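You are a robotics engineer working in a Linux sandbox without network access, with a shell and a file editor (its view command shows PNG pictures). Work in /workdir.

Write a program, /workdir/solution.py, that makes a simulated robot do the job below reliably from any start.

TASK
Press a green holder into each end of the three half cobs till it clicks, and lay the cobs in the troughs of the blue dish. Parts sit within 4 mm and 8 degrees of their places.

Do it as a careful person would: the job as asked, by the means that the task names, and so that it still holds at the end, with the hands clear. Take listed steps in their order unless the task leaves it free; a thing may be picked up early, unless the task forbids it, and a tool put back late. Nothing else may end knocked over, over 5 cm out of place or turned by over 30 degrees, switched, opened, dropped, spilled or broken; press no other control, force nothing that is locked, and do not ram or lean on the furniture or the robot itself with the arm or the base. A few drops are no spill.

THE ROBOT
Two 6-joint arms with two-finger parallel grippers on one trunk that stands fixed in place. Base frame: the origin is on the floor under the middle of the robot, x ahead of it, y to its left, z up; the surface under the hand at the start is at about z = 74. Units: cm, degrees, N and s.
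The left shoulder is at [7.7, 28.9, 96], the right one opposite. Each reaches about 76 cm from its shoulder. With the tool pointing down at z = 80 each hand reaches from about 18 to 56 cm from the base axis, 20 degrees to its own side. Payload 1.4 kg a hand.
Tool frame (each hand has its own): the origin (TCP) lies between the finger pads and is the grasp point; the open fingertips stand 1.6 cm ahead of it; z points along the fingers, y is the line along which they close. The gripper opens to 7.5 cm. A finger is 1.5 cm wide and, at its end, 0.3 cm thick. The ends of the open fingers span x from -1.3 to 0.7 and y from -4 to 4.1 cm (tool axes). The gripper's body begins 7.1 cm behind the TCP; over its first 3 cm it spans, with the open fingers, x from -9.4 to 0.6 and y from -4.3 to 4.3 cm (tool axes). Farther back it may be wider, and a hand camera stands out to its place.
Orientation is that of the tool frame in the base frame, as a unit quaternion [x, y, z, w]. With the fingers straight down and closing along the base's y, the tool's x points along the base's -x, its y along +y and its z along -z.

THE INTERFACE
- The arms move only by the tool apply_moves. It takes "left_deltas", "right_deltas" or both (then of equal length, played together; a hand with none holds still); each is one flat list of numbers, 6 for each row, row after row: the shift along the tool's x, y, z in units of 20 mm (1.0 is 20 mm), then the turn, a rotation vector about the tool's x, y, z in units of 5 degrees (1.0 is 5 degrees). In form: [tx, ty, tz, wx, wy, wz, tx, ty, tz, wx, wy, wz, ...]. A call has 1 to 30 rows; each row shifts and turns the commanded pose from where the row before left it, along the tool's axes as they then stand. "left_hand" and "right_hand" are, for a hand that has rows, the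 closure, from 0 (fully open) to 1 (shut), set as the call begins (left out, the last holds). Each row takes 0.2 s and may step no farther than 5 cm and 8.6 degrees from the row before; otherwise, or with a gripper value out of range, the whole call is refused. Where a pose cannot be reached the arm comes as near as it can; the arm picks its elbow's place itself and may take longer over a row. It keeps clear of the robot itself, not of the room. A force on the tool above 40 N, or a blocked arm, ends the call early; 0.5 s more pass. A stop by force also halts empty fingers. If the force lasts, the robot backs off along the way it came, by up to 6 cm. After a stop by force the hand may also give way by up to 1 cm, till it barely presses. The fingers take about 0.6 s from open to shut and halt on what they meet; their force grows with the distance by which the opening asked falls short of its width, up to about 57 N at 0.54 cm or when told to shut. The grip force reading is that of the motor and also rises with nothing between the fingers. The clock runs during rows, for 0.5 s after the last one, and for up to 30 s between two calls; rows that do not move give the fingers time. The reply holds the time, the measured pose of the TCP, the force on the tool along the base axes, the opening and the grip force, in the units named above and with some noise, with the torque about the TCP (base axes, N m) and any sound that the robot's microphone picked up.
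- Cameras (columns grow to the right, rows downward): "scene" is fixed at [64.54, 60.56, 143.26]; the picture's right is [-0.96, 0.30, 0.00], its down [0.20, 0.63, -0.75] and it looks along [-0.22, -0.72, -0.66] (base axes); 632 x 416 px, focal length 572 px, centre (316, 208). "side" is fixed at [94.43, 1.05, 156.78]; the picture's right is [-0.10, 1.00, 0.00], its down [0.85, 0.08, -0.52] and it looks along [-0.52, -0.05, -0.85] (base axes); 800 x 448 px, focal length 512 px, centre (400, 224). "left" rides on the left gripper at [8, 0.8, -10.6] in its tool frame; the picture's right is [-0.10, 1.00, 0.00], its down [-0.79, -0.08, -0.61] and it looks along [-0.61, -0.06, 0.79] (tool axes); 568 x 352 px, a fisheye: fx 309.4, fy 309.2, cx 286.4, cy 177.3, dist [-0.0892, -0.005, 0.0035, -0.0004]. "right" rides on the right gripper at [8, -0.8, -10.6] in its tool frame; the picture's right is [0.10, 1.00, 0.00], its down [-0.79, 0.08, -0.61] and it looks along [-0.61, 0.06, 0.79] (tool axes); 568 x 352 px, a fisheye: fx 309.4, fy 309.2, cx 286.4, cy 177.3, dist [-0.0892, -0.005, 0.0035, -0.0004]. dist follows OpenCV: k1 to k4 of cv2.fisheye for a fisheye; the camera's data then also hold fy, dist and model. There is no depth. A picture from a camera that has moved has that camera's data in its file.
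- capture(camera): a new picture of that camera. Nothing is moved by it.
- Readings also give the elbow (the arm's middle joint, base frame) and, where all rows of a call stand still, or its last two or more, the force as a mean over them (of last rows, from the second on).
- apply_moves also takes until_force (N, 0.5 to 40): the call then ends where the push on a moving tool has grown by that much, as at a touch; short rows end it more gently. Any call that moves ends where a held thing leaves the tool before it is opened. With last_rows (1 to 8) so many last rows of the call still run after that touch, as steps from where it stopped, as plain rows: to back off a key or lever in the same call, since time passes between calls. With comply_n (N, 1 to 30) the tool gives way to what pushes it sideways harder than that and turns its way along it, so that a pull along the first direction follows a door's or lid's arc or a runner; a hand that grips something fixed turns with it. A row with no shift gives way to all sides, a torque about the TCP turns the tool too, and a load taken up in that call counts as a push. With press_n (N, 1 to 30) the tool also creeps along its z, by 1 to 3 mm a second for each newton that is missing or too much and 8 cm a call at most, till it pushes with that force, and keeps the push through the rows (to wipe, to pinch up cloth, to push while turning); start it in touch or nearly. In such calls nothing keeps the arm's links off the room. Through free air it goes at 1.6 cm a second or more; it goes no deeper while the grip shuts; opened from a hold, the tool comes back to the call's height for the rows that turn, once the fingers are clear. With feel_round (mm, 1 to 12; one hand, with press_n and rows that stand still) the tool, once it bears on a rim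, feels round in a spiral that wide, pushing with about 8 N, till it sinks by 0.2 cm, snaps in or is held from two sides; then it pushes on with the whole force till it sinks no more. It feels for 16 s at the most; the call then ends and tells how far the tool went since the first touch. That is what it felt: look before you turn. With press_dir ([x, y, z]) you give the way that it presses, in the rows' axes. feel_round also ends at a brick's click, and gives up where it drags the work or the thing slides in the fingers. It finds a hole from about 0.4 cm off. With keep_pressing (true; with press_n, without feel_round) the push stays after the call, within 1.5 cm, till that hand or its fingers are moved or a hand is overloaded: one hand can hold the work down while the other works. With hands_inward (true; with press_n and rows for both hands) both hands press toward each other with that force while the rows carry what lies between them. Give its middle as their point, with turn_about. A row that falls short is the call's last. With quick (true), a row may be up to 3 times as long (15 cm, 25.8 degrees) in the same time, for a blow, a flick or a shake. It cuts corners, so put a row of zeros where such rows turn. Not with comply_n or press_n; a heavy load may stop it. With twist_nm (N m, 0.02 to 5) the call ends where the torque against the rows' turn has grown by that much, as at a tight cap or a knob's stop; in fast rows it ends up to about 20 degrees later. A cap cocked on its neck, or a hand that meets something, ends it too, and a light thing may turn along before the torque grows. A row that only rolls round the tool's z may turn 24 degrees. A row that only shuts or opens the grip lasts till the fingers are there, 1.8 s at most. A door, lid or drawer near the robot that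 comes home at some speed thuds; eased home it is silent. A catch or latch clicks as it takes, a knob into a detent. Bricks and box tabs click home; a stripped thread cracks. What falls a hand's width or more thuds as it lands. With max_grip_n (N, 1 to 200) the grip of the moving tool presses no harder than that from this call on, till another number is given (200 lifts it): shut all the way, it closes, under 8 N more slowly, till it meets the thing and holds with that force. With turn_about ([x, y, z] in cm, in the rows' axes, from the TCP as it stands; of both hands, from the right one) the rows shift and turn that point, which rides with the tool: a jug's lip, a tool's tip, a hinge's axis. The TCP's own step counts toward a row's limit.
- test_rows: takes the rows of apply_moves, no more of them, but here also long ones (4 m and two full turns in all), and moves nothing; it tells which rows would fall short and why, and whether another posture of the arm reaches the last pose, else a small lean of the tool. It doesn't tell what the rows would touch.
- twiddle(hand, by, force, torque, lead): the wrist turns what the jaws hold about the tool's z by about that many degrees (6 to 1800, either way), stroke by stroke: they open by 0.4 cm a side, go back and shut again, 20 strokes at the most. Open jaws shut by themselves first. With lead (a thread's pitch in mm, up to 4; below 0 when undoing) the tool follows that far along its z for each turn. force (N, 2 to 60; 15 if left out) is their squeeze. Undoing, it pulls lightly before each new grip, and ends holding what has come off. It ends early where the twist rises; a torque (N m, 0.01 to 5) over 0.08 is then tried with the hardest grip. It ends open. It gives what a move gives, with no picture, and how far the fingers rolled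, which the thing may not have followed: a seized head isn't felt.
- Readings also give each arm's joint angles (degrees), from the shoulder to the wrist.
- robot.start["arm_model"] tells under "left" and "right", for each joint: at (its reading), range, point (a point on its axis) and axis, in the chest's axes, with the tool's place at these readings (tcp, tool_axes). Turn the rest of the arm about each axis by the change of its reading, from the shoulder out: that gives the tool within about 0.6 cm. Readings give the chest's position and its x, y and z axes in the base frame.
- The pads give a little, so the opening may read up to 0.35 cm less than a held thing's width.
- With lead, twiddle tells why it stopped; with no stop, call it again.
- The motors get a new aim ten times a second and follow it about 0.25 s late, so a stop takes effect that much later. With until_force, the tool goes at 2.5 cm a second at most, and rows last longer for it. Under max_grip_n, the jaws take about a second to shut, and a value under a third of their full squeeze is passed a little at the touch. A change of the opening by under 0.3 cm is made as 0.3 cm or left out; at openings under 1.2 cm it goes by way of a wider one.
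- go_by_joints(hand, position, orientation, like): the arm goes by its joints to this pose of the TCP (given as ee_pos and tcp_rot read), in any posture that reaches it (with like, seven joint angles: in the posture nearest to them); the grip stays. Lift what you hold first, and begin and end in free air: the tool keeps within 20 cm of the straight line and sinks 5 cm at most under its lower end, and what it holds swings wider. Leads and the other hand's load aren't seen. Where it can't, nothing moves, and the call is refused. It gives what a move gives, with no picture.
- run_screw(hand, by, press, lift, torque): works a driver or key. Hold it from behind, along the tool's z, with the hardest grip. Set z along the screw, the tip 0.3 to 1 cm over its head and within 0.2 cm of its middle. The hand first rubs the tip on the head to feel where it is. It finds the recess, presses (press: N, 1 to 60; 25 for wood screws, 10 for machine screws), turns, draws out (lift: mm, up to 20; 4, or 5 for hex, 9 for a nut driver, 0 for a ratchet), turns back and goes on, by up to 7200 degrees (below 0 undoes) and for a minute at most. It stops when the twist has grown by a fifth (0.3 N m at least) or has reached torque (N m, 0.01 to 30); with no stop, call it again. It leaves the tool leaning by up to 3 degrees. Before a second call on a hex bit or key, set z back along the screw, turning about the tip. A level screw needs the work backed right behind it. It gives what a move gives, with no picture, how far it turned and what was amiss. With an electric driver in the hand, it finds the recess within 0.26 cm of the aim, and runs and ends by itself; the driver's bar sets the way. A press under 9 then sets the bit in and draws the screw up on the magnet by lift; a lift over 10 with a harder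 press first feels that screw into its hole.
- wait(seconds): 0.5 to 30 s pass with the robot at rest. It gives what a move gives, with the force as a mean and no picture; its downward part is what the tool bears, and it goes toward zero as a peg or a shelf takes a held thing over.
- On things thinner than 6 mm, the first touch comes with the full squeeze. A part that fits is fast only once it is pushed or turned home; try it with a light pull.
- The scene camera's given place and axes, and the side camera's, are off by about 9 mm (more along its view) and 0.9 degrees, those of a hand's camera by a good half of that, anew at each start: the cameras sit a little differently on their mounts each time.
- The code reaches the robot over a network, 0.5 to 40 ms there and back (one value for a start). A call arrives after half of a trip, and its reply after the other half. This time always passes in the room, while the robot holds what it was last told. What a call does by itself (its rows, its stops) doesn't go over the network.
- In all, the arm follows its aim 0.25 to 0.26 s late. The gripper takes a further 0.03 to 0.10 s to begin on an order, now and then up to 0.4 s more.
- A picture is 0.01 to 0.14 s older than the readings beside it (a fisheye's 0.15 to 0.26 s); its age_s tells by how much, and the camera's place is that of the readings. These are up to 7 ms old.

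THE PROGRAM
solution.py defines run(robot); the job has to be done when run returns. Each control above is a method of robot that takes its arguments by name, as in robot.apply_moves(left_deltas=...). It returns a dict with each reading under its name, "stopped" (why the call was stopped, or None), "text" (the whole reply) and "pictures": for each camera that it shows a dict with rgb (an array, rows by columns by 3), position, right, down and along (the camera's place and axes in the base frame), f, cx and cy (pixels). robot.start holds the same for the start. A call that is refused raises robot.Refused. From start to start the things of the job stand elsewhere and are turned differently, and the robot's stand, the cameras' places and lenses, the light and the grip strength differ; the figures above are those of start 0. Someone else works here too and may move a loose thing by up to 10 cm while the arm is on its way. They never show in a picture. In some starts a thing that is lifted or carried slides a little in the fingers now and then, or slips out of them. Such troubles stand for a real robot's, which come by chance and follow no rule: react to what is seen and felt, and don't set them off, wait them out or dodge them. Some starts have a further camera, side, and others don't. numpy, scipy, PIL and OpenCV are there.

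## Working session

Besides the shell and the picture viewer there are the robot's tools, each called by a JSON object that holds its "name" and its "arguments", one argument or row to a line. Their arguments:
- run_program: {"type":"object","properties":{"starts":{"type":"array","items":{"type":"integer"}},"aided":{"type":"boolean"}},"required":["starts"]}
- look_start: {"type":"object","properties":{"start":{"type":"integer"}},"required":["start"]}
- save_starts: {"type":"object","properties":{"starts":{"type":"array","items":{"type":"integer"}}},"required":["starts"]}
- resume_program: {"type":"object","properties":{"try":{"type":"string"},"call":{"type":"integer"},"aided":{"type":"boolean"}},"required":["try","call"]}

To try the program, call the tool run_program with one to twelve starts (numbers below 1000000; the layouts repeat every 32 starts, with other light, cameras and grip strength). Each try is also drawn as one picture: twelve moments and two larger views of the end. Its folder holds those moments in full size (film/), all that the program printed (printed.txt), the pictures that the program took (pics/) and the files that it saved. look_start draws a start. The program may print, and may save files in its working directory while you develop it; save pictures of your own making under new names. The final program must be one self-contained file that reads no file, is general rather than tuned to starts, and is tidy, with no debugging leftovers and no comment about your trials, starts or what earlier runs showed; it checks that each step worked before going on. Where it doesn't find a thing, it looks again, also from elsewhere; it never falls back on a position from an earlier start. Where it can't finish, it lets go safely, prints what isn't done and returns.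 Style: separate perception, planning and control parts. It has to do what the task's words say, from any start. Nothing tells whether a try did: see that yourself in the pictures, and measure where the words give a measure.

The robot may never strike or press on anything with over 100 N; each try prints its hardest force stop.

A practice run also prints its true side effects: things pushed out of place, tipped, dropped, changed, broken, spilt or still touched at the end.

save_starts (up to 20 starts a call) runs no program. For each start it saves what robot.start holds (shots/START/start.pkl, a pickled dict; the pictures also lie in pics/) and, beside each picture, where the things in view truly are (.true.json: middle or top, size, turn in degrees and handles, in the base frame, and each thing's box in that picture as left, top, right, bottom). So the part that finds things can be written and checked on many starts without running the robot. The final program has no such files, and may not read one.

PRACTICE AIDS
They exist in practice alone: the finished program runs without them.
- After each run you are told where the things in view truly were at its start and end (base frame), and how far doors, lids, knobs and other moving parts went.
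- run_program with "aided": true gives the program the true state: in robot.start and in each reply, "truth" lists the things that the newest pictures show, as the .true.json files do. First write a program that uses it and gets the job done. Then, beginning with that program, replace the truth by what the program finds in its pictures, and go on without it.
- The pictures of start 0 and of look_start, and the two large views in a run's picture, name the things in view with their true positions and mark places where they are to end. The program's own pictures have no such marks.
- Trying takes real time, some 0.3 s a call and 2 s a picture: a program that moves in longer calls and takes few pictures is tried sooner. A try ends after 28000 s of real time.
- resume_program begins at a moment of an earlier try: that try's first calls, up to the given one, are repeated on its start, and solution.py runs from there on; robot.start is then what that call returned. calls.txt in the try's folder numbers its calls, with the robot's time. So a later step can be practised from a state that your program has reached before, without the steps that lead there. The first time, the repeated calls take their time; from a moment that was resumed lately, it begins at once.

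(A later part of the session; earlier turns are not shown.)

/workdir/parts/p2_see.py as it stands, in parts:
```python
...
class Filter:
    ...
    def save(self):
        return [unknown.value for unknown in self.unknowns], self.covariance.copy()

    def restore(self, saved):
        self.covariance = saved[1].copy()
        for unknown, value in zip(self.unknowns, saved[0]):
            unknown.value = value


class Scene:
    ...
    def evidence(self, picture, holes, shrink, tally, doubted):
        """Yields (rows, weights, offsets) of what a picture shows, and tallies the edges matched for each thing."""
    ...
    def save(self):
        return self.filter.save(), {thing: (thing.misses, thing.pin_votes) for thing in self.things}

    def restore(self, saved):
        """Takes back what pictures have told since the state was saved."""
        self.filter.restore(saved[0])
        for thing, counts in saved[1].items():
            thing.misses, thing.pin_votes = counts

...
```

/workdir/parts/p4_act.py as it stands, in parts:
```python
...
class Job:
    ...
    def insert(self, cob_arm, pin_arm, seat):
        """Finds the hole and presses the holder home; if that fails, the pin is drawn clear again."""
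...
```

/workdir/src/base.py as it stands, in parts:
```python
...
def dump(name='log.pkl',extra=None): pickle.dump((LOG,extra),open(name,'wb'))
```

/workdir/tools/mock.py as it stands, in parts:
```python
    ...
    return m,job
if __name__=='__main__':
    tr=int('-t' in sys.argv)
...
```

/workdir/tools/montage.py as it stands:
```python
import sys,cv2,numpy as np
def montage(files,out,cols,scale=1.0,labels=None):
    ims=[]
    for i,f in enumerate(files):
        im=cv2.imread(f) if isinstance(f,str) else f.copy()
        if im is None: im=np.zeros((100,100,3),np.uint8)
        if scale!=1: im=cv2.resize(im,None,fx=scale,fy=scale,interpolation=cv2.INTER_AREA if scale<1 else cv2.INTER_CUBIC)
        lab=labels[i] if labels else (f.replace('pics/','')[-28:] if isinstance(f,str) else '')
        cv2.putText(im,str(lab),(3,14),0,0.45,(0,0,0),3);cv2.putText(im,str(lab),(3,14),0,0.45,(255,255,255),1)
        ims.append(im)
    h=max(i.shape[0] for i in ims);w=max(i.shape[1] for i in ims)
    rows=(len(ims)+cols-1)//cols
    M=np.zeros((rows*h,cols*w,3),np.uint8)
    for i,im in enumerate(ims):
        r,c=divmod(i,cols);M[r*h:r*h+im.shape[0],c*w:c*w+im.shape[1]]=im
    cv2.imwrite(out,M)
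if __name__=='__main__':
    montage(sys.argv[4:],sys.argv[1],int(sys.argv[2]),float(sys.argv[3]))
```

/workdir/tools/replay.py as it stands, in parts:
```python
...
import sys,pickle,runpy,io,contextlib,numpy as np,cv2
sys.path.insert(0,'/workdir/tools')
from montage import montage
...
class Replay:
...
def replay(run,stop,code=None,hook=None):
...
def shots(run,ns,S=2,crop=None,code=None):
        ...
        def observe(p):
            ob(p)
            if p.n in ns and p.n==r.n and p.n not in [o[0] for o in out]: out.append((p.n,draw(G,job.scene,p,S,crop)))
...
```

View /tmp/a.png

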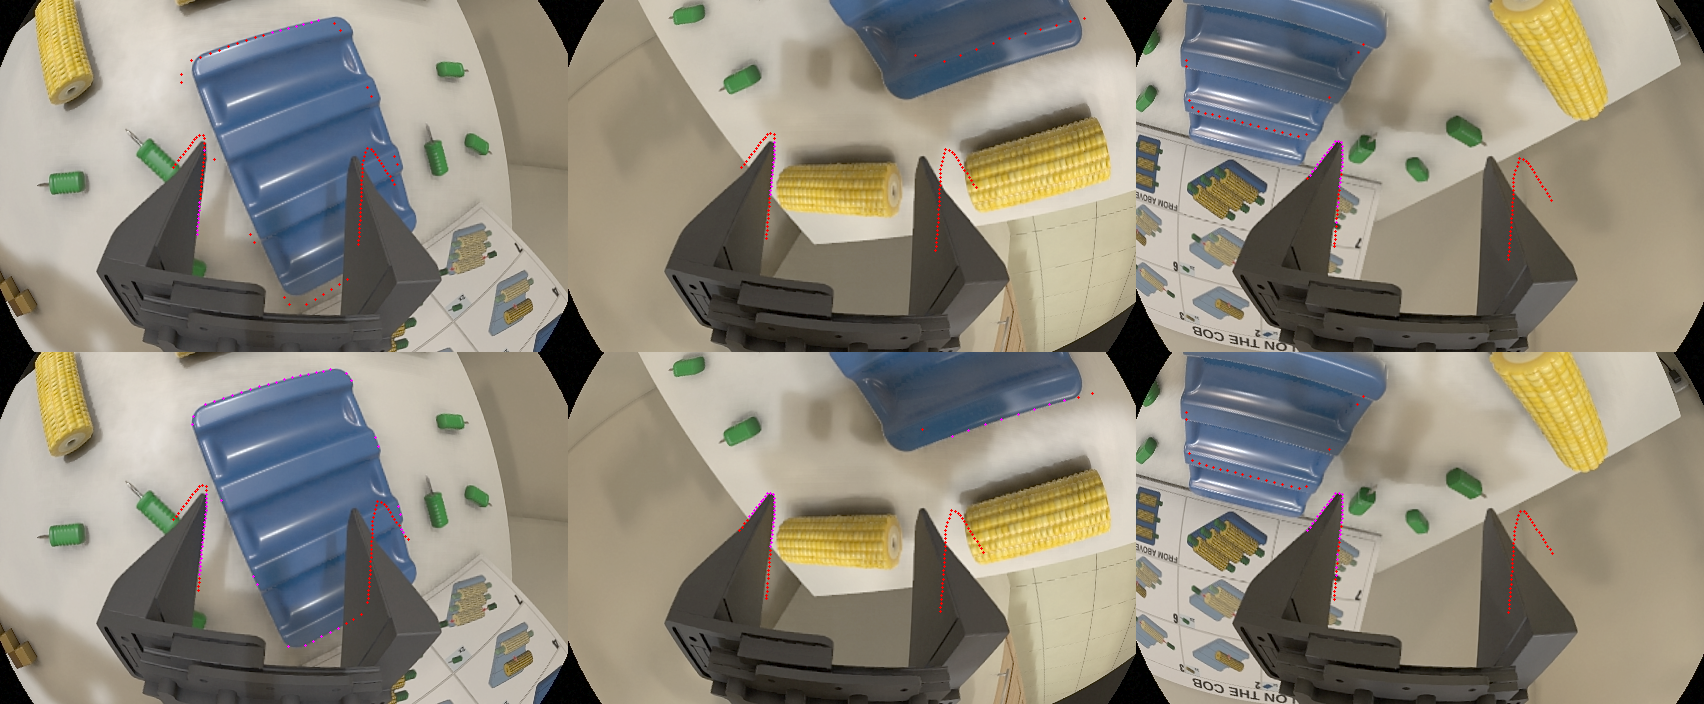

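```bash
cd /workdir && cat > tools/calstats.py <<'E'
"""Calibration after the survey, as each recorded try had it."""
import sys,glob,io,contextlib; sys.path.insert(0,'/workdir/tools')
from replay import *
from multiprocessing import Pool
def one(run):
    def hook(job,r,G):
        sv=job.survey
        def f(): sv(); raise Stop
        job.survey=f
    with contextlib.redirect_stdout(io.StringIO()): job,r,G=replay(run,200,hook=hook)
    sc=job.scene;o=[]
    for a in sc.arms:
        m=G['to_step'](G['inverse'](sc.nominal_mounts[a.name])@sc.cameras[a.name].value)*[1,1,1,57,57,57]
        M=[];F=[]
        for p in job.shots.values():
            if p.camera==a.name:
                s=sc.save();tally={};sc.observe(p);list(sc.evidence(p,[],0,tally,set()));sc.restore(s)
                F.append(tally[None][0]/tally[None][1]);v=sum(x for k,x in tally.items() if k);M.append(v[0]/v[1] if np.ndim(v) else np.nan)
        o.append(np.r_[m,np.degrees(a.zero.value),G['to_step'](G['inverse'](a.nominal_root)@a.root.value)*[1,1,1,57,57,57],np.mean(F),np.nanmean(M),np.nanmin(M)])
    return run,np.array(o)
if __name__=='__main__':
    seen={}
    for f in sorted(glob.glob('/workdir/runs/02[2-9]*/rec.pkl')+glob.glob('/workdir/runs/019*/rec.pkl')+glob.glob('/workdir/runs/020*/rec.pkl')): seen[f.split('/')[-2][4:]]=f.split('/')[-2]
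    with Pool(2) as P: R=P.map(one,list(seen.values()))
    import pickle;pickle.dump(R,open('/tmp/cal.pkl','wb'))
    A=np.concatenate([o for _,o in R]);print('mean',A.mean(0),'\nstd ',A.std(0),'\nmax ',abs(A).max(0))
    for run,o in R:
        for k in(0,1):
            if o[k,-3]<.7 or o[k,-2]<.88 or o[k,-1]<.7 or abs(o[k,2])>1.1: print(run,'LR'[k],o[k,:12],o[k,-3:])
E
timeout 570 python3 tools/calstats.py
```

```text
(no output)
```

```bash
cd /workdir; pgrep -fa calstats; ls runs/019*/rec.pkl runs/02*/rec.pkl | wc -l; du -sh runs/025_start55/rec.pkl; cd tools && OMP_NUM_THREADS=1 OPENBLAS_NUM_THREADS=1 timeout 200 python3 -c "
import time,calstats
t=time.time();print(calstats.one('025_start111'));print(time.time()-t)"
```

```text
43
76M	runs/025_start55/rec.pkl
('025_start111', array([[-0.03,  0.72,  0.24,  0.69,  0.28,  0.41,  0.4 , -1.4 ,  3.38, -8.75, -0.01, -1.6 , -1.03,  0.15,  0.79,  0.27,  0.13,  0.1 ,  0.62,  0.97,  0.93],
       [ 0.23, -0.12, -0.11, -0.44,  0.25,  0.04,  0.55,  0.41,  0.22,  1.6 ,  0.76, -2.55,  2.12,  0.43,  0.07,  0.06, -0.71,  0.14,  0.59,  0.96,  0.94]]))
8.384820461273193
```

```bash
cd /workdir && wc -l parts/*.py && cat parts/p1_model.py
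```

```text
   361 parts/p1_model.py
   714 parts/p2_see.py
   494 parts/p3_plan.py
   689 parts/p4_act.py
  2258 total
"""Press a holder into each end of three half cobs and lay the cobs in the troughs of the dish.

One hand holds a cob while the other presses the holders in.  Every picture refines the places
of the things together with the true geometry of the arms, so that both hands work in one frame.
The parts are: models, perception, planning and control.  Units: cm, radians, N.
"""
import itertools
import re
from dataclasses import dataclass

import cv2
import numpy as np
from scipy.sparse.csgraph import dijkstra
from scipy.spatial import ConvexHull
from scipy.spatial.transform import Rotation

DEG = np.pi / 180
X, Y, Z = 0, 1, 2
UP = np.array([0, 0, 1.0])


class Trouble(Exception):
    """A step did not work out; the job looks again and goes on from what it finds."""


# ======================================================================================
# Models: geometry, the things of the job and the robot
# ======================================================================================

def rot(axis, angle):
    """Pose(s) that turn about a coordinate axis."""
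    angle = np.asarray(angle, float)
    out = np.broadcast_to(np.eye(4), angle.shape + (4, 4)).copy()
    i, j = (axis + 1) % 3, (axis + 2) % 3
    out[..., i, i] = out[..., j, j] = np.cos(angle)
    out[..., j, i] = np.sin(angle)
    out[..., i, j] = -np.sin(angle)
    return out


def shift(x=0.0, y=0.0, z=0.0):
    """Pose(s) that only translate."""
    offset = np.stack(np.broadcast_arrays(x, y, z), -1)
    out = np.broadcast_to(np.eye(4), offset.shape[:-1] + (4, 4)).copy()
    out[..., :3, 3] = offset
    return out


def inverse(pose):
    out = pose.copy()
    out[..., :3, :3] = np.swapaxes(pose[..., :3, :3], -1, -2)
    out[..., :3, 3:] = -out[..., :3, :3] @ pose[..., :3, 3:]
    return out


def transform(pose, points):
    """Points (n, 3), or balls (n, 4) with their radius last, carried by pose(s)."""
    moved = points[..., :3] @ np.swapaxes(pose[..., :3, :3], -1, -2) + pose[..., None, :3, 3]
    rest = np.broadcast_to(points[..., 3:], moved.shape[:-1] + (points.shape[-1] - 3,))
    return np.concatenate([moved, rest], -1)


def from_step(step):
    """The pose given by a translation and a rotation vector."""
    out = shift(*step[:3])
    out[:3, :3] = Rotation.from_rotvec(step[3:]).as_matrix()
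    return out


def to_step(pose):
    return np.r_[pose[:3, 3], Rotation.from_matrix(pose[:3, :3]).as_rotvec()]


def adjoint(pose):
    """Maps a small step in a pose's own axes to a twist in the base frame."""
    turn = pose[:3, :3]
    return np.block([[turn, np.cross(pose[:3, 3], turn.T).T], [np.zeros((3, 3)), turn]])


def unit(vector):
    return vector / (np.linalg.norm(vector, axis=-1, keepdims=True) + 1e-12)


def heading(pose):
    return np.arctan2(pose[..., 1, 0], pose[..., 0, 0])


def grid(*axes):
    """All combinations of the given values, one to a row."""
    return np.array(list(itertools.product(*axes)), float)


FACES = unit(np.array([d for d in grid(*[(-1, 0, 1)] * 3) if d.any()] + [(0, 1, .2), (0, -1, .2)]))
FAR = 4.0


class Solid:
    """A convex body round some balls (x, y, z, radius), bounded by planes of fixed directions."""

    def __init__(self, balls):
        self.balls = np.array(balls, float)
        centres, radii = self.balls[:, :3], self.balls[:, 3:]
        self.bounds = (centres @ FACES.T + radii).max(0)
        self.low, self.high = (centres - radii).min(0), (centres + radii).max(0)


def box(xs, ys, zs):
    return Solid(grid(xs, ys, zs, [0]))


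def clearance(balls, bodies):
    """Least gap (up to FAR) of each set of balls (..., n, 4) from some (solid, pose) pairs."""
    flat = balls.reshape(-1, 4)
    gaps = np.full(len(flat), FAR)
    for solid, pose in bodies:
        local = (flat[:, :3] - pose[:3, 3]) @ pose[:3, :3]
        out = np.maximum(local - solid.high, solid.low - local)
        near = np.flatnonzero(np.maximum(np.maximum(out[:, 0], out[:, 1]), out[:, 2]) - flat[:, 3] < gaps)
        exact = (local[near] @ FACES.T - solid.bounds).max(1) - flat[near, 3]
        gaps[near] = np.minimum(gaps[near], exact)
    return gaps.reshape(balls.shape[:-1]).min(-1)


def hidden(eye, points, bodies, margin):
    """Which points lie behind one of the bodies, grown by a margin, as seen from the eye."""
    covered = np.zeros(len(points), bool)
    rays = points - eye
    aims = unit(rays)
    for solid, pose in bodies:
        centre = pose[:3, :3] @ (solid.low + solid.high) / 2 + pose[:3, 3] - eye
        size = np.linalg.norm(solid.high - solid.low) / 2 + 2 * margin
        near = np.flatnonzero(centre @ centre - np.maximum(aims @ centre, 0) ** 2 < size ** 2)
        normals = FACES @ pose[:3, :3].T
        room = solid.bounds + margin - normals @ (eye - pose[:3, 3])
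        if near.size and room.min() < 0:
            rate = rays[near] @ normals.T + 1e-12
            enter = np.where(rate < 0, room / rate, 0).max(1)
            leave = np.where(rate > 0, room / rate, 1).min(1)
            covered[near] |= enter < np.minimum(leave, 1)
    return covered


def lathe(profile, sides, squareness=2):
    """Points on a round or rounded-square bar along x, from (x, radius) pairs."""
    angle = np.arange(sides) * 2 * np.pi / sides
    section = np.c_[np.cos(angle), np.sin(angle)]
    section /= np.linalg.norm(section, squareness, axis=1, keepdims=True)
    return np.concatenate([np.c_[np.full(sides, x), radius * section] for x, radius in profile])


def slab(profile, half_size, corner):
    """Points on a plate with round corners, from (z, inset) pairs."""
    angle = np.radians(grid((0, 90, 180, 270), np.linspace(1, 89, 5)).sum(1))
    way = np.c_[np.cos(angle), np.sin(angle)]
    return np.concatenate([np.c_[np.sign(way) * (np.array(half_size) - corner) + way * (corner - inset),
                                 np.full(len(way), z)] for z, inset in profile])


@dataclass(eq=False)
class Kind:
    """A sort of thing.  Its frame lies in the middle of its coloured body, x along its axis."""
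    name: str
    count: int
    weight: float
    half_size: tuple
    outline: np.ndarray
    solids: list


TABLE = 74.0
PIN_TIP = 4.0           # ahead of the middle of a holder's handle
PIN_DEPTH = 2.15        # of a seated pin in the cob
COB = Kind('cob', 3, 1.7, (5.5, 2.25, 2.25),
           lathe([(-5.43, 2.14), (-5.2, 2.21), (5.2, 2.21), (5.43, 2.14)], 32),
           [Solid([(x, 0, 0, 2.25) for x in (-3.2, -1.1, 1.1, 3.2)]
                  + [(*point, .5) for point in lathe([(-5, 1.75), (5, 1.75)], 8)])])
HOLDER = Kind('holder', 6, .1, (1.75, .9, .9),
              lathe([(-1.77, .68), (-1.57, .86), (1.6, .88), (1.71, .83)], 24, 3.3),
              [Solid(grid((-1.3, 0, 1.25), (-.4, .4), (-.4, .4), [.5])),
               Solid([(x, 0, 0, .2) for x in (2.2, 3, PIN_TIP - .2)])])
DISH = Kind('dish', 1, 0, (7.2, 10.8, 1.05),
            slab([(-.7, .38), (0, .12), (.7, .07), (1.05, .39)], (7.2, 10.77), 1.42),
            [box((-7.2, 7.2), (-10.8, 10.8), (-1.05, .75))])
TROUGH_PITCH = 6.55
TROUGHS = [shift(0, k * TROUGH_PITCH, 1.95) for k in (-1, 0, 1)]
SEATED = shift(PIN_DEPTH - PIN_TIP)     # a seated holder, from the mouth of its hole


def mouth(end):
    """Pose, in a cob's frame, of the hole in the end -1 or +1; its x points inward."""
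    return rot(Z, np.pi * (end > 0)) @ shift(-COB.half_size[X])


FULL_OPENING = 7.5
TIP = np.array([.13, 0, 1.55])
FINGER_ROWS = [(1.4, -.2, .47, .15, 2), (.6, -.9, .4, .22, 3), (-.4, -1.8, .3, .32, 3), (-1.8, -3, .17, .45, 4),
               (-3.5, -4.4, 0, .62, 4), (-5.1, -5.8, -.3, .9, 4), (-6.7, -8.2, -.6, 1.2, 4)]


def finger(side, rows):
    """A stretch of a shut finger, from rows of balls (z, first x, last x, radius, count)."""
    return Solid([(x, side * r, z, r) for z, first, last, r, n in rows for x in np.linspace(first, last, n)])


FINGERS = [(side, finger(side, rows)) for side in (-1, 1) for rows in (FINGER_ROWS[:5], FINGER_ROWS[4:])]
TORSO = [(box(*sides), np.eye(4)) for sides in (((-6, 18), (-44, 44), (81, 86)), ((-8, 8), (-10, 10), (0, 160)),
                                                ((0, 12), (25, 35), (86, 99)), ((0, 12), (-35, -25), (86, 99)))]

UPPER_ARM, FOREARM, WRIST_LINK, TOOL = 26.4, np.array([-6, 0, 24.5]), 7.4, np.array([4.4, 0, 16.63])
ELBOW_STRAIGHT = np.arctan2(-FOREARM[X], FOREARM[Z])
JOINT_AXES = (Z, Y, Y, Y, X, Z)
JOINT_OFFSETS = [shift(), shift(2), shift(z=UPPER_ARM), shift(*FOREARM), shift(z=WRIST_LINK), shift()]
JOINT_LOW = np.array([-140 * DEG, -88 * DEG, ELBOW_STRAIGHT + 8 * DEG, -88 * DEG, -88 * DEG, -118 * DEG])
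JOINT_HIGH = np.radians([140, 118, 170, 88, 88, 118])
STIFFNESS = np.array([80, 80, 80, 10, 10, 10]) * 100.0      # servos, N cm per radian
FLEX_SHARE = .06                                            # what the links add to a servo's give, unread
WEIGHTS = [(1, (0, 0, 13.2), 9.8), (2, (-3, 0, 12.2), 11.8), (4, (0, 0, 0), 3.9), (6, (-3.5, 0, -10), 7.8)]
SAG = np.radians([0, .05, -.04, .6, .95, .5]) / 100         # unread bend per N cm of the arm's own weight


def link_frames(root, joints):
    """The frames that follow each joint, and last the tool's."""
    frames = [root]
    for k, (offset, axis) in enumerate(zip(JOINT_OFFSETS, JOINT_AXES)):
        frames.append(frames[-1] @ offset @ rot(axis, joints[..., k]))
    return frames[1:] + [frames[-1] @ shift(*TOOL)]


def joint_twists(frames):
    """Base-frame twist (..., 6, joint) that turning each joint gives to what lies beyond it."""
    axes = np.stack([frame[..., :3, axis] for frame, axis in zip(frames, JOINT_AXES)], -1)
    points = np.stack([frame[..., :3, 3] for frame in frames[:6]], -1)
    return np.concatenate([np.cross(points, axes, axis=-2), axes], -2)


def joint_torques(frames, point, force):
    """Torques about the joints of a force at a point of the hand."""
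    wrench = np.concatenate(np.broadcast_arrays(force, np.cross(point, force)), -1)
    return (wrench[..., None] * joint_twists(frames)).sum(-2)


def solve_joints(root, tool):
    """Joint angles for tool pose(s).  Out of reach, the elbow comes out beyond its range."""
    local = inverse(root) @ tool
    wrist = local[..., :3, 3] - local[..., :3, :3] @ TOOL
    azimuth = np.arctan2(wrist[..., Y], wrist[..., X])
    turn = rot(Z, -azimuth) @ local
    pitch = np.arctan2(turn[..., 0, 2], turn[..., 2, 2]) % (2 * np.pi)
    out = np.hypot(wrist[..., X], wrist[..., Y]) - JOINT_OFFSETS[1][X, 3] - WRIST_LINK * np.sin(pitch)
    up = wrist[..., Z] - WRIST_LINK * np.cos(pitch)
    forearm = np.linalg.norm(FOREARM)
    cosine = (out ** 2 + up ** 2 - UPPER_ARM ** 2 - forearm ** 2) / (2 * UPPER_ARM * forearm)
    bend = np.where(cosine <= 1, np.arccos(np.clip(cosine, -1, 1)), -np.sqrt(np.abs(cosine - 1)))
    shoulder = np.arctan2(out, up) - np.arctan2(forearm * np.sin(bend), UPPER_ARM + forearm * np.cos(bend))
    elbow = bend + ELBOW_STRAIGHT
    return np.stack([azimuth, shoulder, elbow, pitch - shoulder - elbow, -np.arcsin(np.clip(turn[..., 1, 2], -1, 1)),
                     np.arctan2(turn[..., 1, 0], turn[..., 1, 1])], -1)


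class Unknown:
    """Six numbers that the pictures refine: a pose, or one angle for each joint."""

    def __init__(self, value, slot):
        self.value = value
        self.slot = slice(6 * slot, 6 * slot + 6)

    def changed(self, step):
        return self.value + step if self.value.ndim == 1 else self.value @ from_step(step)


class Arm:
    """What is known of one arm.  'Joints' are true angles, 'readings' those that its motors report."""

    def __init__(self, name, root, zero, play):
        self.name = name
        self.side = 1 if name == 'left' else -1
        self.nominal_root = shift(6, 30 * self.side, 96)
        self.root, self.zero, self.play = root, zero, play
        self.readings = np.zeros(6)
        self.opening = self.asked_opening = FULL_OPENING
        self.load = None
        self.links = [
            (1, Solid([(0, 0, z, 4.5) for z in np.linspace(14, UPPER_ARM, 3)])),
            (2, Solid([(-6, 0, z, 4.3) for z in np.linspace(0, FOREARM[Z], 5)])),
            (3, Solid([(0, 0, 0, 4.2), (-6.2, 0, WRIST_LINK, 4)])),
            (6, Solid([(-4.4, 0, z, 3.5) for z in (-11.5, -14, -17)] + [(-8, 0, -11.5, 1.8)])),
            (6, Solid(grid((-7.9, -4.4, -.9), (-2.8, 0, 2.8), [-8.6], [1.7]))),
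            (6, Solid([(x, .085 * x * self.side, -11.2, .9) for x in (1, 2.7, 4.4, 6.1)])),
            (6, Solid([(8.7, .85 * self.side, -11.5, 1.9)]))]

    def error(self, angles):
        """True less read joint angles in a posture."""
        frames = link_frames(self.nominal_root, angles)
        torque = sum(joint_torques(frames, transform(frames[k], np.array([at]))[..., 0, :], -weight * UP)
                     * (np.arange(6) <= k) for k, at, weight in WEIGHTS)
        return self.zero.value + self.play.value + SAG * torque

    def joints(self):
        return self.readings + self.error(self.readings)

    def frames(self, joints=None):
        return link_frames(self.root.value, self.joints() if joints is None else joints)

    def tool(self, joints=None):
        return self.frames(joints)[-1]

    def solve(self, tool):
        return solve_joints(self.root.value, tool)

    def holds(self):
        """Whether the fingers have been halted, and stand as wide as the load is."""
        return self.opening > self.asked_opening + .12 and -.5 < self.opening - 2 * self.load.kind.half_size[Y] < .6

    def slack(self, joints):
        """How far the tightest joint is from the end of its range; a nearly straight elbow has little to give."""
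        angles = joints - self.zero.value
        bend = angles[..., 2] - ELBOW_STRAIGHT
        stretch = .56 * (bend * abs(bend) - (JOINT_LOW[2] - ELBOW_STRAIGHT) ** 2)
        return np.minimum(np.minimum(angles - JOINT_LOW, JOINT_HIGH - angles).min(-1), stretch)

    def bodies(self, joints=None, opening=None):
        """The arm and its fingers as (solid, pose) pairs."""
        frames = self.frames(joints)
        half = np.asarray(self.opening if opening is None else opening) / 2
        return ([(solid, frames[k]) for k, solid in self.links]
                + [(solid, frames[-1] @ shift(y=side * half)) for side, solid in FINGERS])


class Thing:
    """A dish, cob or holder; its pose is in the base frame, or in the tool frame of the arm that holds it."""

    def __init__(self, kind, pose):
        self.kind, self.pose = kind, pose
        self.arm = None
        self.roll = np.eye(4)   # of a held thing: its pose, as it lay, from the upright one
        self.gripped = None     # of a held thing: its pose in the hand as the fingers shut
        self.presses = 0        # of a held thing: presses in a row with this grip that did not end in a click
        self.holders = {}       # of a cob: end -> pose of the holder that sits in it
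        self.pin_votes = 0.0    # of a holder: evidence that the pin lies along +x
        self.pin_looks = 0      # of a holder: extra looks taken to tell that
        self.misses = 0         # pictures in a row that did not show it in its place
        self.match = 0.0        # share of its outline that the last picture confirmed
        self.failures = 0       # steps with it that went wrong
        self.layings = 0        # of a cob: how often it was laid in a trough

    def place(self):
        return self.pose.value if self.arm is None else self.arm.tool() @ self.pose.value

    def parts(self):
        return [(self.kind, np.eye(4))] + [(HOLDER, local) for local in self.holders.values()]

    def bodies(self, place=None):
        place = self.place() if place is None else place
        return [(solid, place @ local) for kind, local in self.parts() for solid in kind.solids]


def balls_of(bodies):
    """The balls (..., n, 4) of (solid, pose) pairs whose poses may be stacked alike."""
    return np.concatenate([transform(pose, solid.balls) for solid, pose in bodies], -2)
```

```bash
cd /workdir && cat parts/p2_see.py | head -420
```

```text
# ======================================================================================
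# Perception: pictures, and one estimate of the things, the cameras and the arms
# ======================================================================================

FINGERTIP = Kind('fingertip', 0, 0, (),
                 np.r_[grid((-.33, .62), (0, .26), [1.55]), grid((-3.6, .62), (0, .8), [-1.8])], [])
COLOUR_LIMITS = {HOLDER: .1, COB: .3, DISH: .3, FINGERTIP: .8}
GLOSS = {DISH: .5}                      # share of that limit to which reflections may thin the colour at an edge
FRINGES = {HOLDER: .63}                 # pixels by which the colour ends short of the edge
ROUGHNESS = {HOLDER: .06, COB: .14}     # cm by which ribs and kernels leave the outline
LYING_ROUGHNESS = {HOLDER: .17, COB: .14}       # a holder may also lie on an edge
HOLE_NOISE = .04
SHRINKING = (1, 1, .5, .25, .1, 0)      # of the search for edges, round by round
ROAMING = 14.0                          # how far beside the other parts a lost thing is looked for
LEAFLET_LEAN = 30 * DEG


def spread(lengths, degrees):
    return np.r_[np.broadcast_to(lengths, 3), np.radians(np.broadcast_to(degrees, 3))]


ROOT_SPREAD = spread((1, .4, .4), (.5, 1, .3))
ZERO_SPREAD = np.radians([.6, .8, .8, 3, 2.5, 2.5])
PLAY_SPREAD = np.radians([.1, .08, .1, .2, .15, .15])
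MOUNT_SPREAD = spread((.2, .2, .7), .35)
STAND_SPREAD = spread((.5, .5, 1.2), .7)
LYING_SPREAD = spread((.6, .6, .01), (.05, .05, 7))
PROPPED_SPREAD = spread((.6, .6, .5), (.05, 4, 7))
NUDGED_SPREAD = spread((.25, .25, .01), (.05, .05, 3))
GRIPPED_SPREAD = spread((.12, .02, .1), (.05, .7, .4))
SLIDING_SPREAD = spread((.3, .01, .45), (.01, 8, .1))
LARGEST_SWIVEL = {HOLDER: 6 * DEG, COB: np.pi}  # a holder's glossy side can mirror grey, which looks like a swivel


def camera_pose(data):
    pose = shift(*data['position'])
    pose[:3, :3] = Rotation.from_matrix(np.array([data['right'], data['down'], data['along']]).T).as_matrix()
    return pose


def sample(image, pixels):
    """Interpolated values of a one-channel image at pixels (..., 2)."""
    flat = pixels.reshape(-1, 2).astype(np.float32)
    rows = np.resize(flat, (len(flat) // 1000 + 1, 1000, 2)) if len(flat) > 1000 else flat[None]
    values = cv2.remap(image, rows, None, cv2.INTER_LINEAR, borderMode=cv2.BORDER_REPLICATE) if len(flat) else flat
    return values.ravel()[:len(flat)].reshape(pixels.shape[:-1])


class Picture:
    """A camera's picture, its lens, and for each kind of thing an image of how much of its colour is there."""

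    def __init__(self, camera, data):
        self.camera = camera
        self.pose = camera_pose(data)
        self.focal = np.array([data['f'], data.get('fy', data['f'])])
        self.centre = np.array([data['cx'], data['cy']])
        self.fisheye = data['dist'] if data.get('model') == 'fisheye' else None
        self.size = np.array(data['rgb'].shape[1::-1])
        self.postures = {}      # arm -> (readings, opening) when it was taken
        self.robot = {}         # arm -> its bodies then
        red, green, blue = cv2.split(self.balanced(np.asarray(data['rgb'], np.float32)))
        self.light = green + 15
        self.colour = {HOLDER: green - np.maximum(red, blue), COB: np.minimum(red, 1.2 * green) - blue,
                       DISH: blue - red, FINGERTIP: np.float32(np.percentile(green, 80)) - green}

    @staticmethod
    def balanced(rgb):
        """The picture with its bright, nearly grey parts made grey."""
        some = rgb[::4, ::4].reshape(-1, 3) + 1
        cast = np.log(some / some[:, 1:2])
        grey = (some[:, 1] > .45 * np.percentile(some[:, 1], 95)) & (abs(cast - (.1, 0, -.15)) < .3).all(1)
        return rgb / np.exp(np.median(cast[grey], 0)).astype(np.float32) if grey.sum() > 200 else rgb

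    def is_close_up(self, thing):
        """Whether the thing is held in the hand that took the picture."""
        return bool(thing and thing.arm and thing.arm.name == self.camera)

    def project(self, points):
        """Pixels of points in the camera's frame."""
        if self.fisheye is None:
            return points[..., :2] / np.maximum(points[..., 2:], 1e-3) * self.focal + self.centre
        radius = np.hypot(points[..., X], points[..., Y]) + 1e-9
        angle = np.arctan2(radius, points[..., Z])
        bent = np.where(angle < 1.3, angle * np.polyval([*self.fisheye[::-1], 1], angle ** 2), 9)
        return points[..., :2] * (bent / radius)[..., None] * self.focal + self.centre

    def pixels(self, points):
        return self.project(transform(inverse(self.pose), points))

    def within(self, pixels):
        inside = ((pixels > 4) & (pixels < self.size - 5)).all(-1)
        return inside if self.fisheye is None else inside & (np.linalg.norm(pixels - self.centre, axis=-1) < 285)

    def shows(self, kind, pixels):
        return sample(self.colour[kind], pixels) > COLOUR_LIMITS[kind] * sample(self.light, pixels)

    def contour(self, kind, place):
        """Points round the silhouette of a thing: in its own frame, as pixels, and their outward normals."""
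        seen = inverse(self.pose) @ place
        points = transform(seen, kind.outline)
        towards = unit(points.mean(0))
        depth = points @ towards
        if depth.min() < .3 or towards[Z] < .25:
            return None
        across = unit(np.cross((0, 1, 0), towards))
        flat = np.c_[points @ across, points @ np.cross(towards, across)] / depth[:, None]
        corners = cv2.convexHull(flat.astype(np.float32), returnPoints=False)[:, 0]
        corners = kind.outline[np.r_[corners, corners[0]]]
        sides = np.linalg.norm(np.diff(self.project(transform(seen, corners)), axis=0), axis=1)
        run = np.r_[0, np.cumsum(np.minimum(sides, 400) + 1e-9)]
        count = int(np.clip(run[-1] / 4, 14, 90))
        at = (np.arange(count) + .5) / count * run[-1]
        side = np.searchsorted(run, at) - 1
        along = corners[side + 1] - corners[side]
        local = corners[side] + along * ((at - run[side]) / np.diff(run)[side])[:, None]
        pixels = self.project(transform(seen, local))
        way = unit(self.project(transform(seen, local + 1e-3 * unit(along))) - pixels)
        return local, pixels, np.c_[way[:, 1], -way[:, 0]], run[-1]

    def edges(self, kind, pixels, normals, reach):
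        """How far along each normal the kind's colour ends, and whether it does so within reach."""
        steps = np.arange(-reach - 3, reach + 3.01, .5)
        lines = pixels[:, None] + steps[:, None] * normals[:, None]
        beside = np.c_[normals[:, 1], -normals[:, 0]][:, None]
        colour = sum(sample(self.colour[kind], lines + k * beside) for k in (-1, 0, 1)) / 3
        limit = COLOUR_LIMITS[kind] * sample(self.light, lines)
        inner = (colour[:, :-12] + colour[:, 1:-11] + colour[:, 2:-10]) / 3
        outer = (colour[:, 12:] + colour[:, 11:-1] + colour[:, 10:-2]) / 3
        ends = (inner > GLOSS.get(kind, 1) * limit[:, 1:-11]) & (outer < np.minimum(.45 * inner, limit[:, 11:-1]))
        strength = ends * (colour[:, 4:-8] - colour[:, 8:-4]) * np.exp(-.5 * (steps[6:-6] / reach) ** 2)
        best = strength.argmax(1)
        profile = np.take_along_axis(colour, best[:, None] + np.arange(13), 1)
        fall = np.maximum(-np.diff(profile), 0) ** 2
        offsets = steps[6:-6][best] + fall @ ((np.arange(12) - 5.5) / 2) / (fall.sum(1) + 1e-6)
        return offsets + FRINGES.get(kind, 0), (strength.max(1) > 0) & self.within(pixels + offsets[:, None] * normals)

    def dark_spot(self, face):
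        """Pixel of the hole near the origin of a cob's end face, which is this pose's y-z plane; None if there is none."""
        cell, steps = .04, np.arange(-45, 46)
        across = np.stack(np.broadcast_arrays(0, steps[:, None], steps), -1) * cell
        light = sample(self.light, self.pixels(transform(face, across)))
        smooth = cv2.GaussianBlur(light, None, .06 / cell)
        ring = np.array([np.roll(smooth, way.round().astype(int), (0, 1)) for way in lathe([(0, .45 / cell)], 8)[:, 1:]])
        around = np.minimum(np.sort(ring, 0)[2], np.maximum(ring[:4], ring[4:]).min(0))
        ratio = np.where(np.linalg.norm(across, axis=-1) < 1.2, smooth / around, 1)
        best = np.unravel_index(ratio.argmin(), ratio.shape)
        if ratio[best] > .55:
            return None
        dark = np.maximum((smooth[best] + 2 * around[best]) / 3 - light, 0) * (np.linalg.norm(across - across[best], axis=-1) < .3)
        return self.pixels(transform(face, np.tensordot(dark, across)[None] / dark.sum()))[0]

    def gradients(self, points):
        """How the pixels of points (n, 3) change as these move along the base's axes: (n, 3, 2)."""
        return (self.pixels(points[:, None] + 1e-3 * np.eye(3)) - self.pixels(points)[:, None]) * 1e3

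    def thin_line(self, points):
        """Contrast, against both of its sides, of a pin that would lie along these points."""
        pixels = self.pixels(points)
        way = unit(pixels[-1] - pixels[0])
        across = np.array([way[1], -way[0]])
        half = max(2.2, .35 * self.focal[0] / np.linalg.norm(points[0] - self.pose[:3, 3]))
        offsets = np.array([-half, 0, half])[:, None] + np.linspace(-.5, .5, 5) * half
        left, middle, right = sample(self.light, pixels + offsets[..., None, None] * across)
        ridge = (abs(2 * middle - left - right) - abs(left - right)) / (left + right)
        return np.clip(ridge, 0, .3).mean(1).max()


def on_outline(kind, local):
    """Leaves out where a convex outline is untrue: over the dish's notches, and where a fingertip was cut off."""
    if kind is DISH:
        from_trough = abs((local[:, Y] + TROUGH_PITCH / 2) % TROUGH_PITCH - TROUGH_PITCH / 2)
        return (local[:, Z] < 0) | (abs(local[:, X]) < 6) | (from_trough > 2.7)
    return local[:, Z] > -1.2 if kind is FINGERTIP else np.ones(len(local), bool)


@dataclass
class Edges:
    """The edges found round one outline."""
    rows: np.ndarray        # how their expected places change with the unknowns
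    offsets: np.ndarray     # found less expected, in pixels
    receding: np.ndarray    # how they change if the thing moves away from the camera
    reach: int
    visible: int
    matched: int

    def weights(self, close_up):
        """Blur and light make a whole outline look a little larger or smaller; up close its size tells no distance."""
        weights = np.diag(1 / (((self.reach / 4) ** 2 + self.offsets ** 2) * .3 * max(1, len(self.offsets) / 12)))
        for mode in (np.full(len(self.offsets), .3), self.receding * close_up):
            weighted = weights @ mode
            weights = weights - np.outer(weighted, weighted) / (mode @ weighted + 1)
        return weights


class Filter:
    """A Kalman filter over some Unknowns."""

    def __init__(self):
        self.unknowns = []
        self.covariance = np.zeros((0, 0))

    def add(self, value, deviation):
        self.unknowns.append(Unknown(value, len(self.unknowns)))
        self.covariance = np.pad(self.covariance, (0, 6))
        self.loosen(self.unknowns[-1], deviation)
        return self.unknowns[-1]

    def loosen(self, unknown, deviation, keep=1.0):
        """Adds uncertainty to an unknown, keeping the given share of what was there."""
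        self.covariance[unknown.slot] *= keep
        self.covariance[:, unknown.slot] *= keep
        self.covariance[unknown.slot, unknown.slot] += np.diag(deviation ** 2)

    def chain(self, place, slopes, unknown):
        """Appends an unknown pose to a place; slopes give the place's twist for a change of the state."""
        place = place @ unknown.value
        slopes = np.zeros((6, len(self.covariance))) if slopes is None else slopes.copy()
        slopes[:, unknown.slot] += adjoint(place)
        return place, slopes

    def update(self, measure, rounds):
        """Iterated update; measure(round) yields (rows, weights, offsets) at the present values."""
        before = [Unknown(unknown.value, k) for k, unknown in enumerate(self.unknowns)]
        step = np.zeros(len(self.covariance))
        for setting in rounds:
            information, pull = np.zeros_like(self.covariance), np.zeros_like(step)
            for rows, weights, offsets in measure(setting):
                information += rows.T @ weights @ rows
                pull += rows.T @ weights @ offsets
            after = np.linalg.solve(np.eye(len(step)) + self.covariance @ information, self.covariance)
            step = after @ (pull + information @ step)
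            for unknown, old in zip(self.unknowns, before):
                unknown.value = old.changed(step[unknown.slot])
        self.covariance = (after + after.T) / 2

    def save(self):
        return [unknown.value for unknown in self.unknowns], self.covariance.copy()

    def restore(self, saved):
        self.covariance = saved[1].copy()
        for unknown, value in zip(self.unknowns, saved[0]):
            unknown.value = value


class Scene:
    """All that is known of the arms, the cameras, the things and the room."""

    def __init__(self, start):
        self.filter = Filter()
        add = self.filter.add
        self.arms = [Arm(name, add(shift(6, 30 * side, 96), ROOT_SPREAD), add(np.zeros(6), ZERO_SPREAD),
                         add(np.zeros(6), PLAY_SPREAD)) for name, side in (('left', 1), ('right', -1))]
        self.read(start)
        self.seen_at = {arm: arm.readings for arm in self.arms}
        self.nominal_mounts = {arm.name: inverse(read_pose(start, arm)) @ camera_pose(start['pictures'][arm.name])
                               for arm in self.arms}
        self.cameras = {name: add(mount, MOUNT_SPREAD) for name, mount in self.nominal_mounts.items()}
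        self.fixed = sorted(set(start['pictures']) - set(self.cameras), key=lambda name: name != 'scene')
        self.cameras.update({name: add(camera_pose(start['pictures'][name]), STAND_SPREAD) for name in self.fixed})
        self.missing = [Thing(kind, add(np.eye(4), LYING_SPREAD))
                        for kind in (DISH, COB, HOLDER) for _ in range(kind.count)]
        self.dish = self.missing[0]
        self.things = []
        self.prior = self.filter.covariance.copy()
        self.footprints = np.zeros((0, 2))
        self.patch = self.fence = None
        self.all_seen = False
        self.fixtures = []

    def read(self, reply):
        for arm in self.arms:
            arm.readings = solve_joints(arm.nominal_root, read_pose(reply, arm))
            arm.opening = max(float(reply[arm.name + '_opening']), 0.0)

    def picture(self, camera, data):
        picture = Picture(camera, data)
        for arm in self.arms:
            readings = arm.readings
            if arm.name == camera:
                readings = solve_joints(arm.nominal_root, picture.pose @ inverse(self.nominal_mounts[camera]))
            picture.postures[arm] = readings, arm.opening
        self.place_robot(picture)
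        return picture

    # ---- the state of the job

    def other(self, arm):
        return self.arms[arm is self.arms[0]]

    def loose(self, kind):
        return [thing for thing in self.things if thing.kind is kind and thing.arm is None]

    def troughs(self):
        return [self.dish.place() @ trough for trough in TROUGHS]

    def misfit(self, cob):
        """Distance and angle by which a cob lies off the nearest trough, which by itself centres it sideways."""
        local = min((inverse(trough) @ cob.place() for trough in self.troughs()),
                    key=lambda pose: np.linalg.norm(pose[:3, 3]))
        return np.linalg.norm(local[:3, 3] * (1, .6, .4)), np.arccos(min(abs(local[X, X]), 1))

    def is_done(self, cob):
        distance, angle = self.misfit(cob)
        return cob.arm is None and len(cob.holders) == 2 and distance < .22 + .06 * cob.layings and angle < 5 * DEG

    def free_troughs(self, cob):
        others = [body for thing in self.things if thing.arm is None and thing not in (cob, self.dish)
                  for body in thing.bodies()]
        return [trough for trough in self.troughs() if clearance(transform(trough, COB.solids[0].balls), others) > 0]

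    def put(self, thing, place):
        """Notes that a thing lies at about this place: on the table, or else on the dish."""
        thing.arm, thing.misses = None, 0
        local = inverse(self.dish.place()) @ place
        on_dish = thing is not self.dish and (abs(local[:2, 3]) < DISH.half_size[:2]).all()
        height = TABLE + thing.kind.half_size[Z] + on_dish * (TROUGHS[0][Z, 3] + DISH.half_size[Z] - COB.half_size[Z])
        roll = inverse(upright(place)) @ place if thing.kind is COB else np.eye(4)
        thing.holders = {end: roll @ seat for end, seat in thing.holders.items()}
        thing.pose.value = shift(*place[:2, 3], height) @ rot(Z, heading(place))
        self.filter.loosen(thing.pose, PROPPED_SPREAD if on_dish else LYING_SPREAD, 0)

    def attach(self, thing, arm):
        """Notes that the arm's fingers have centred a thing between them; a holder that seems thick lay on an edge."""
        held = inverse(arm.tool()) @ thing.place()
        axis, across = unit(held[:3, X] * (1, 0, 1)), np.array([0, np.sign(held[Y, Y]), 0])
        pose = shift(held[X, 3], 0, held[Z, 3])
        pose[:3, :3] = np.c_[axis, across, np.cross(axis, across)]
        if thing.kind is HOLDER and arm.opening > 2 * HOLDER.half_size[Y] + .1:
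            pose = pose @ rot(X, np.pi / 4)
        thing.pose.value, thing.arm, arm.load = pose, arm, thing
        thing.gripped, thing.presses = pose, 0
        self.filter.loosen(thing.pose, GRIPPED_SPREAD, 0)

    def detach(self, arm):
        thing, arm.load = arm.load, None
        self.put(thing, thing.place())
        return thing

    def join(self, cob, end, seat, arm):
        """Notes that the holder in an arm's hand now sits in the cob."""
        cob.holders[end], cob.presses = seat, 0
        self.things.remove(arm.load)
        arm.load = None

    def turn_round(self, cob):
        """Swaps the names of a cob's ends."""
        cob.holders = {-end: rot(Z, np.pi) @ seat for end, seat in cob.holders.items()}
        self.put(cob, cob.place() @ rot(Z, np.pi))

    def unsettle(self, thing):
        """Allows that a lying thing may have moved a little, so that the next picture places it anew."""
        self.filter.loosen(thing.pose, NUDGED_SPREAD)

    def lose(self, thing):
        if thing.arm:
            self.detach(thing.arm)
        self.things.remove(thing)
        self.missing.append(thing)

    # ---- refining it by a picture

    def place_robot(self, picture):
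        """Puts camera and arms where they were for a picture; returns (place, slopes) of the camera and the tools."""
        tools = {}
        for arm, (readings, opening) in picture.postures.items():
            joints = readings + arm.error(readings)
            frames = arm.frames(joints)
            slopes = np.zeros((6, len(self.filter.covariance)))
            slopes[:, arm.root.slot] = adjoint(arm.root.value)
            slopes[:, arm.zero.slot] = slopes[:, arm.play.slot] = joint_twists(frames)
            tools[arm.name] = frames[-1], slopes
            picture.robot[arm] = arm.bodies(joints, opening)
        camera = self.filter.chain(*tools.get(picture.camera, (np.eye(4), None)), self.cameras[picture.camera])
        picture.pose = camera[0]
        return camera, tools

    def placed(self, tools):
        """The place and slopes of each thing, given those of the tools."""
        return {thing: self.filter.chain(*(tools[thing.arm.name] if thing.arm else (np.eye(4), None)), thing.pose)
                for thing in self.things}

    def screen(self, picture, placed, thing, skip=None):
        """The bodies that may hide a part of a thing: robot and other parts, but not the hand that holds it close."""
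        bodies = [body for arm, some in picture.robot.items() for body in some
                  if not (arm is thing.arm and picture.is_close_up(thing))]
        return bodies + [(kind.solids[0], placed[other][0] @ local) for other in self.things if other is not self.dish
                         for k, (kind, local) in enumerate(other.parts()) if (other, k) != (thing, skip)]

    def marks(self, picture, tools):
        """The outlines that a picture may show: (thing, kind, place, slopes, bodies that may hide it)."""
        placed = self.placed(tools)
        for thing, (place, slopes) in placed.items():
            for k, (kind, local) in enumerate(thing.parts()[:1 if picture.is_close_up(thing) else None]):
                yield thing, kind, place @ local, slopes, self.screen(picture, placed, thing, k)
        for arm, (_, opening) in picture.postures.items():
            if arm.name == picture.camera and not arm.load and opening > 2.5:
                for side in (-1, 1):
                    place = tools[arm.name][0] @ shift(y=side * opening / 2) @ np.diag([1., side, 1, 1])
                    yield None, FINGERTIP, place, tools[arm.name][1], []

    def find_holes(self, picture):
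        """(cob, end, pixel) for the open holes of held cobs that the picture shows from near by."""
        placed = self.placed(self.place_robot(picture)[1])
        eye, holes = picture.pose[:3, 3], []
        for cob, end in itertools.product([thing for thing in placed if thing.arm and thing.kind is COB], (-1, 1)):
            face = placed[cob][0] @ mouth(end)
            point, ray = face[None, :3, 3], face[:3, 3] - eye
            if (end not in cob.holders and np.linalg.norm(ray) < 30 and unit(ray) @ face[:3, X] > .4
                    and picture.within(picture.pixels(point))[0]
                    and not hidden(eye, point, self.screen(picture, placed, cob, 0), 0)[0]):
                holes.append((cob, end, picture.dark_spot(face)))
        return [hole for hole in holes if hole[2] is not None]

    def trace(self, picture, kind, place, slopes, screen, roughness, shrink):
        """Finds a thing's edges near its expected outline; None if too little of that is in view."""
        contour = picture.contour(kind, place)
        if contour is None:
            return None
        local, pixels, normals, length = contour
        points = transform(place, local)
```

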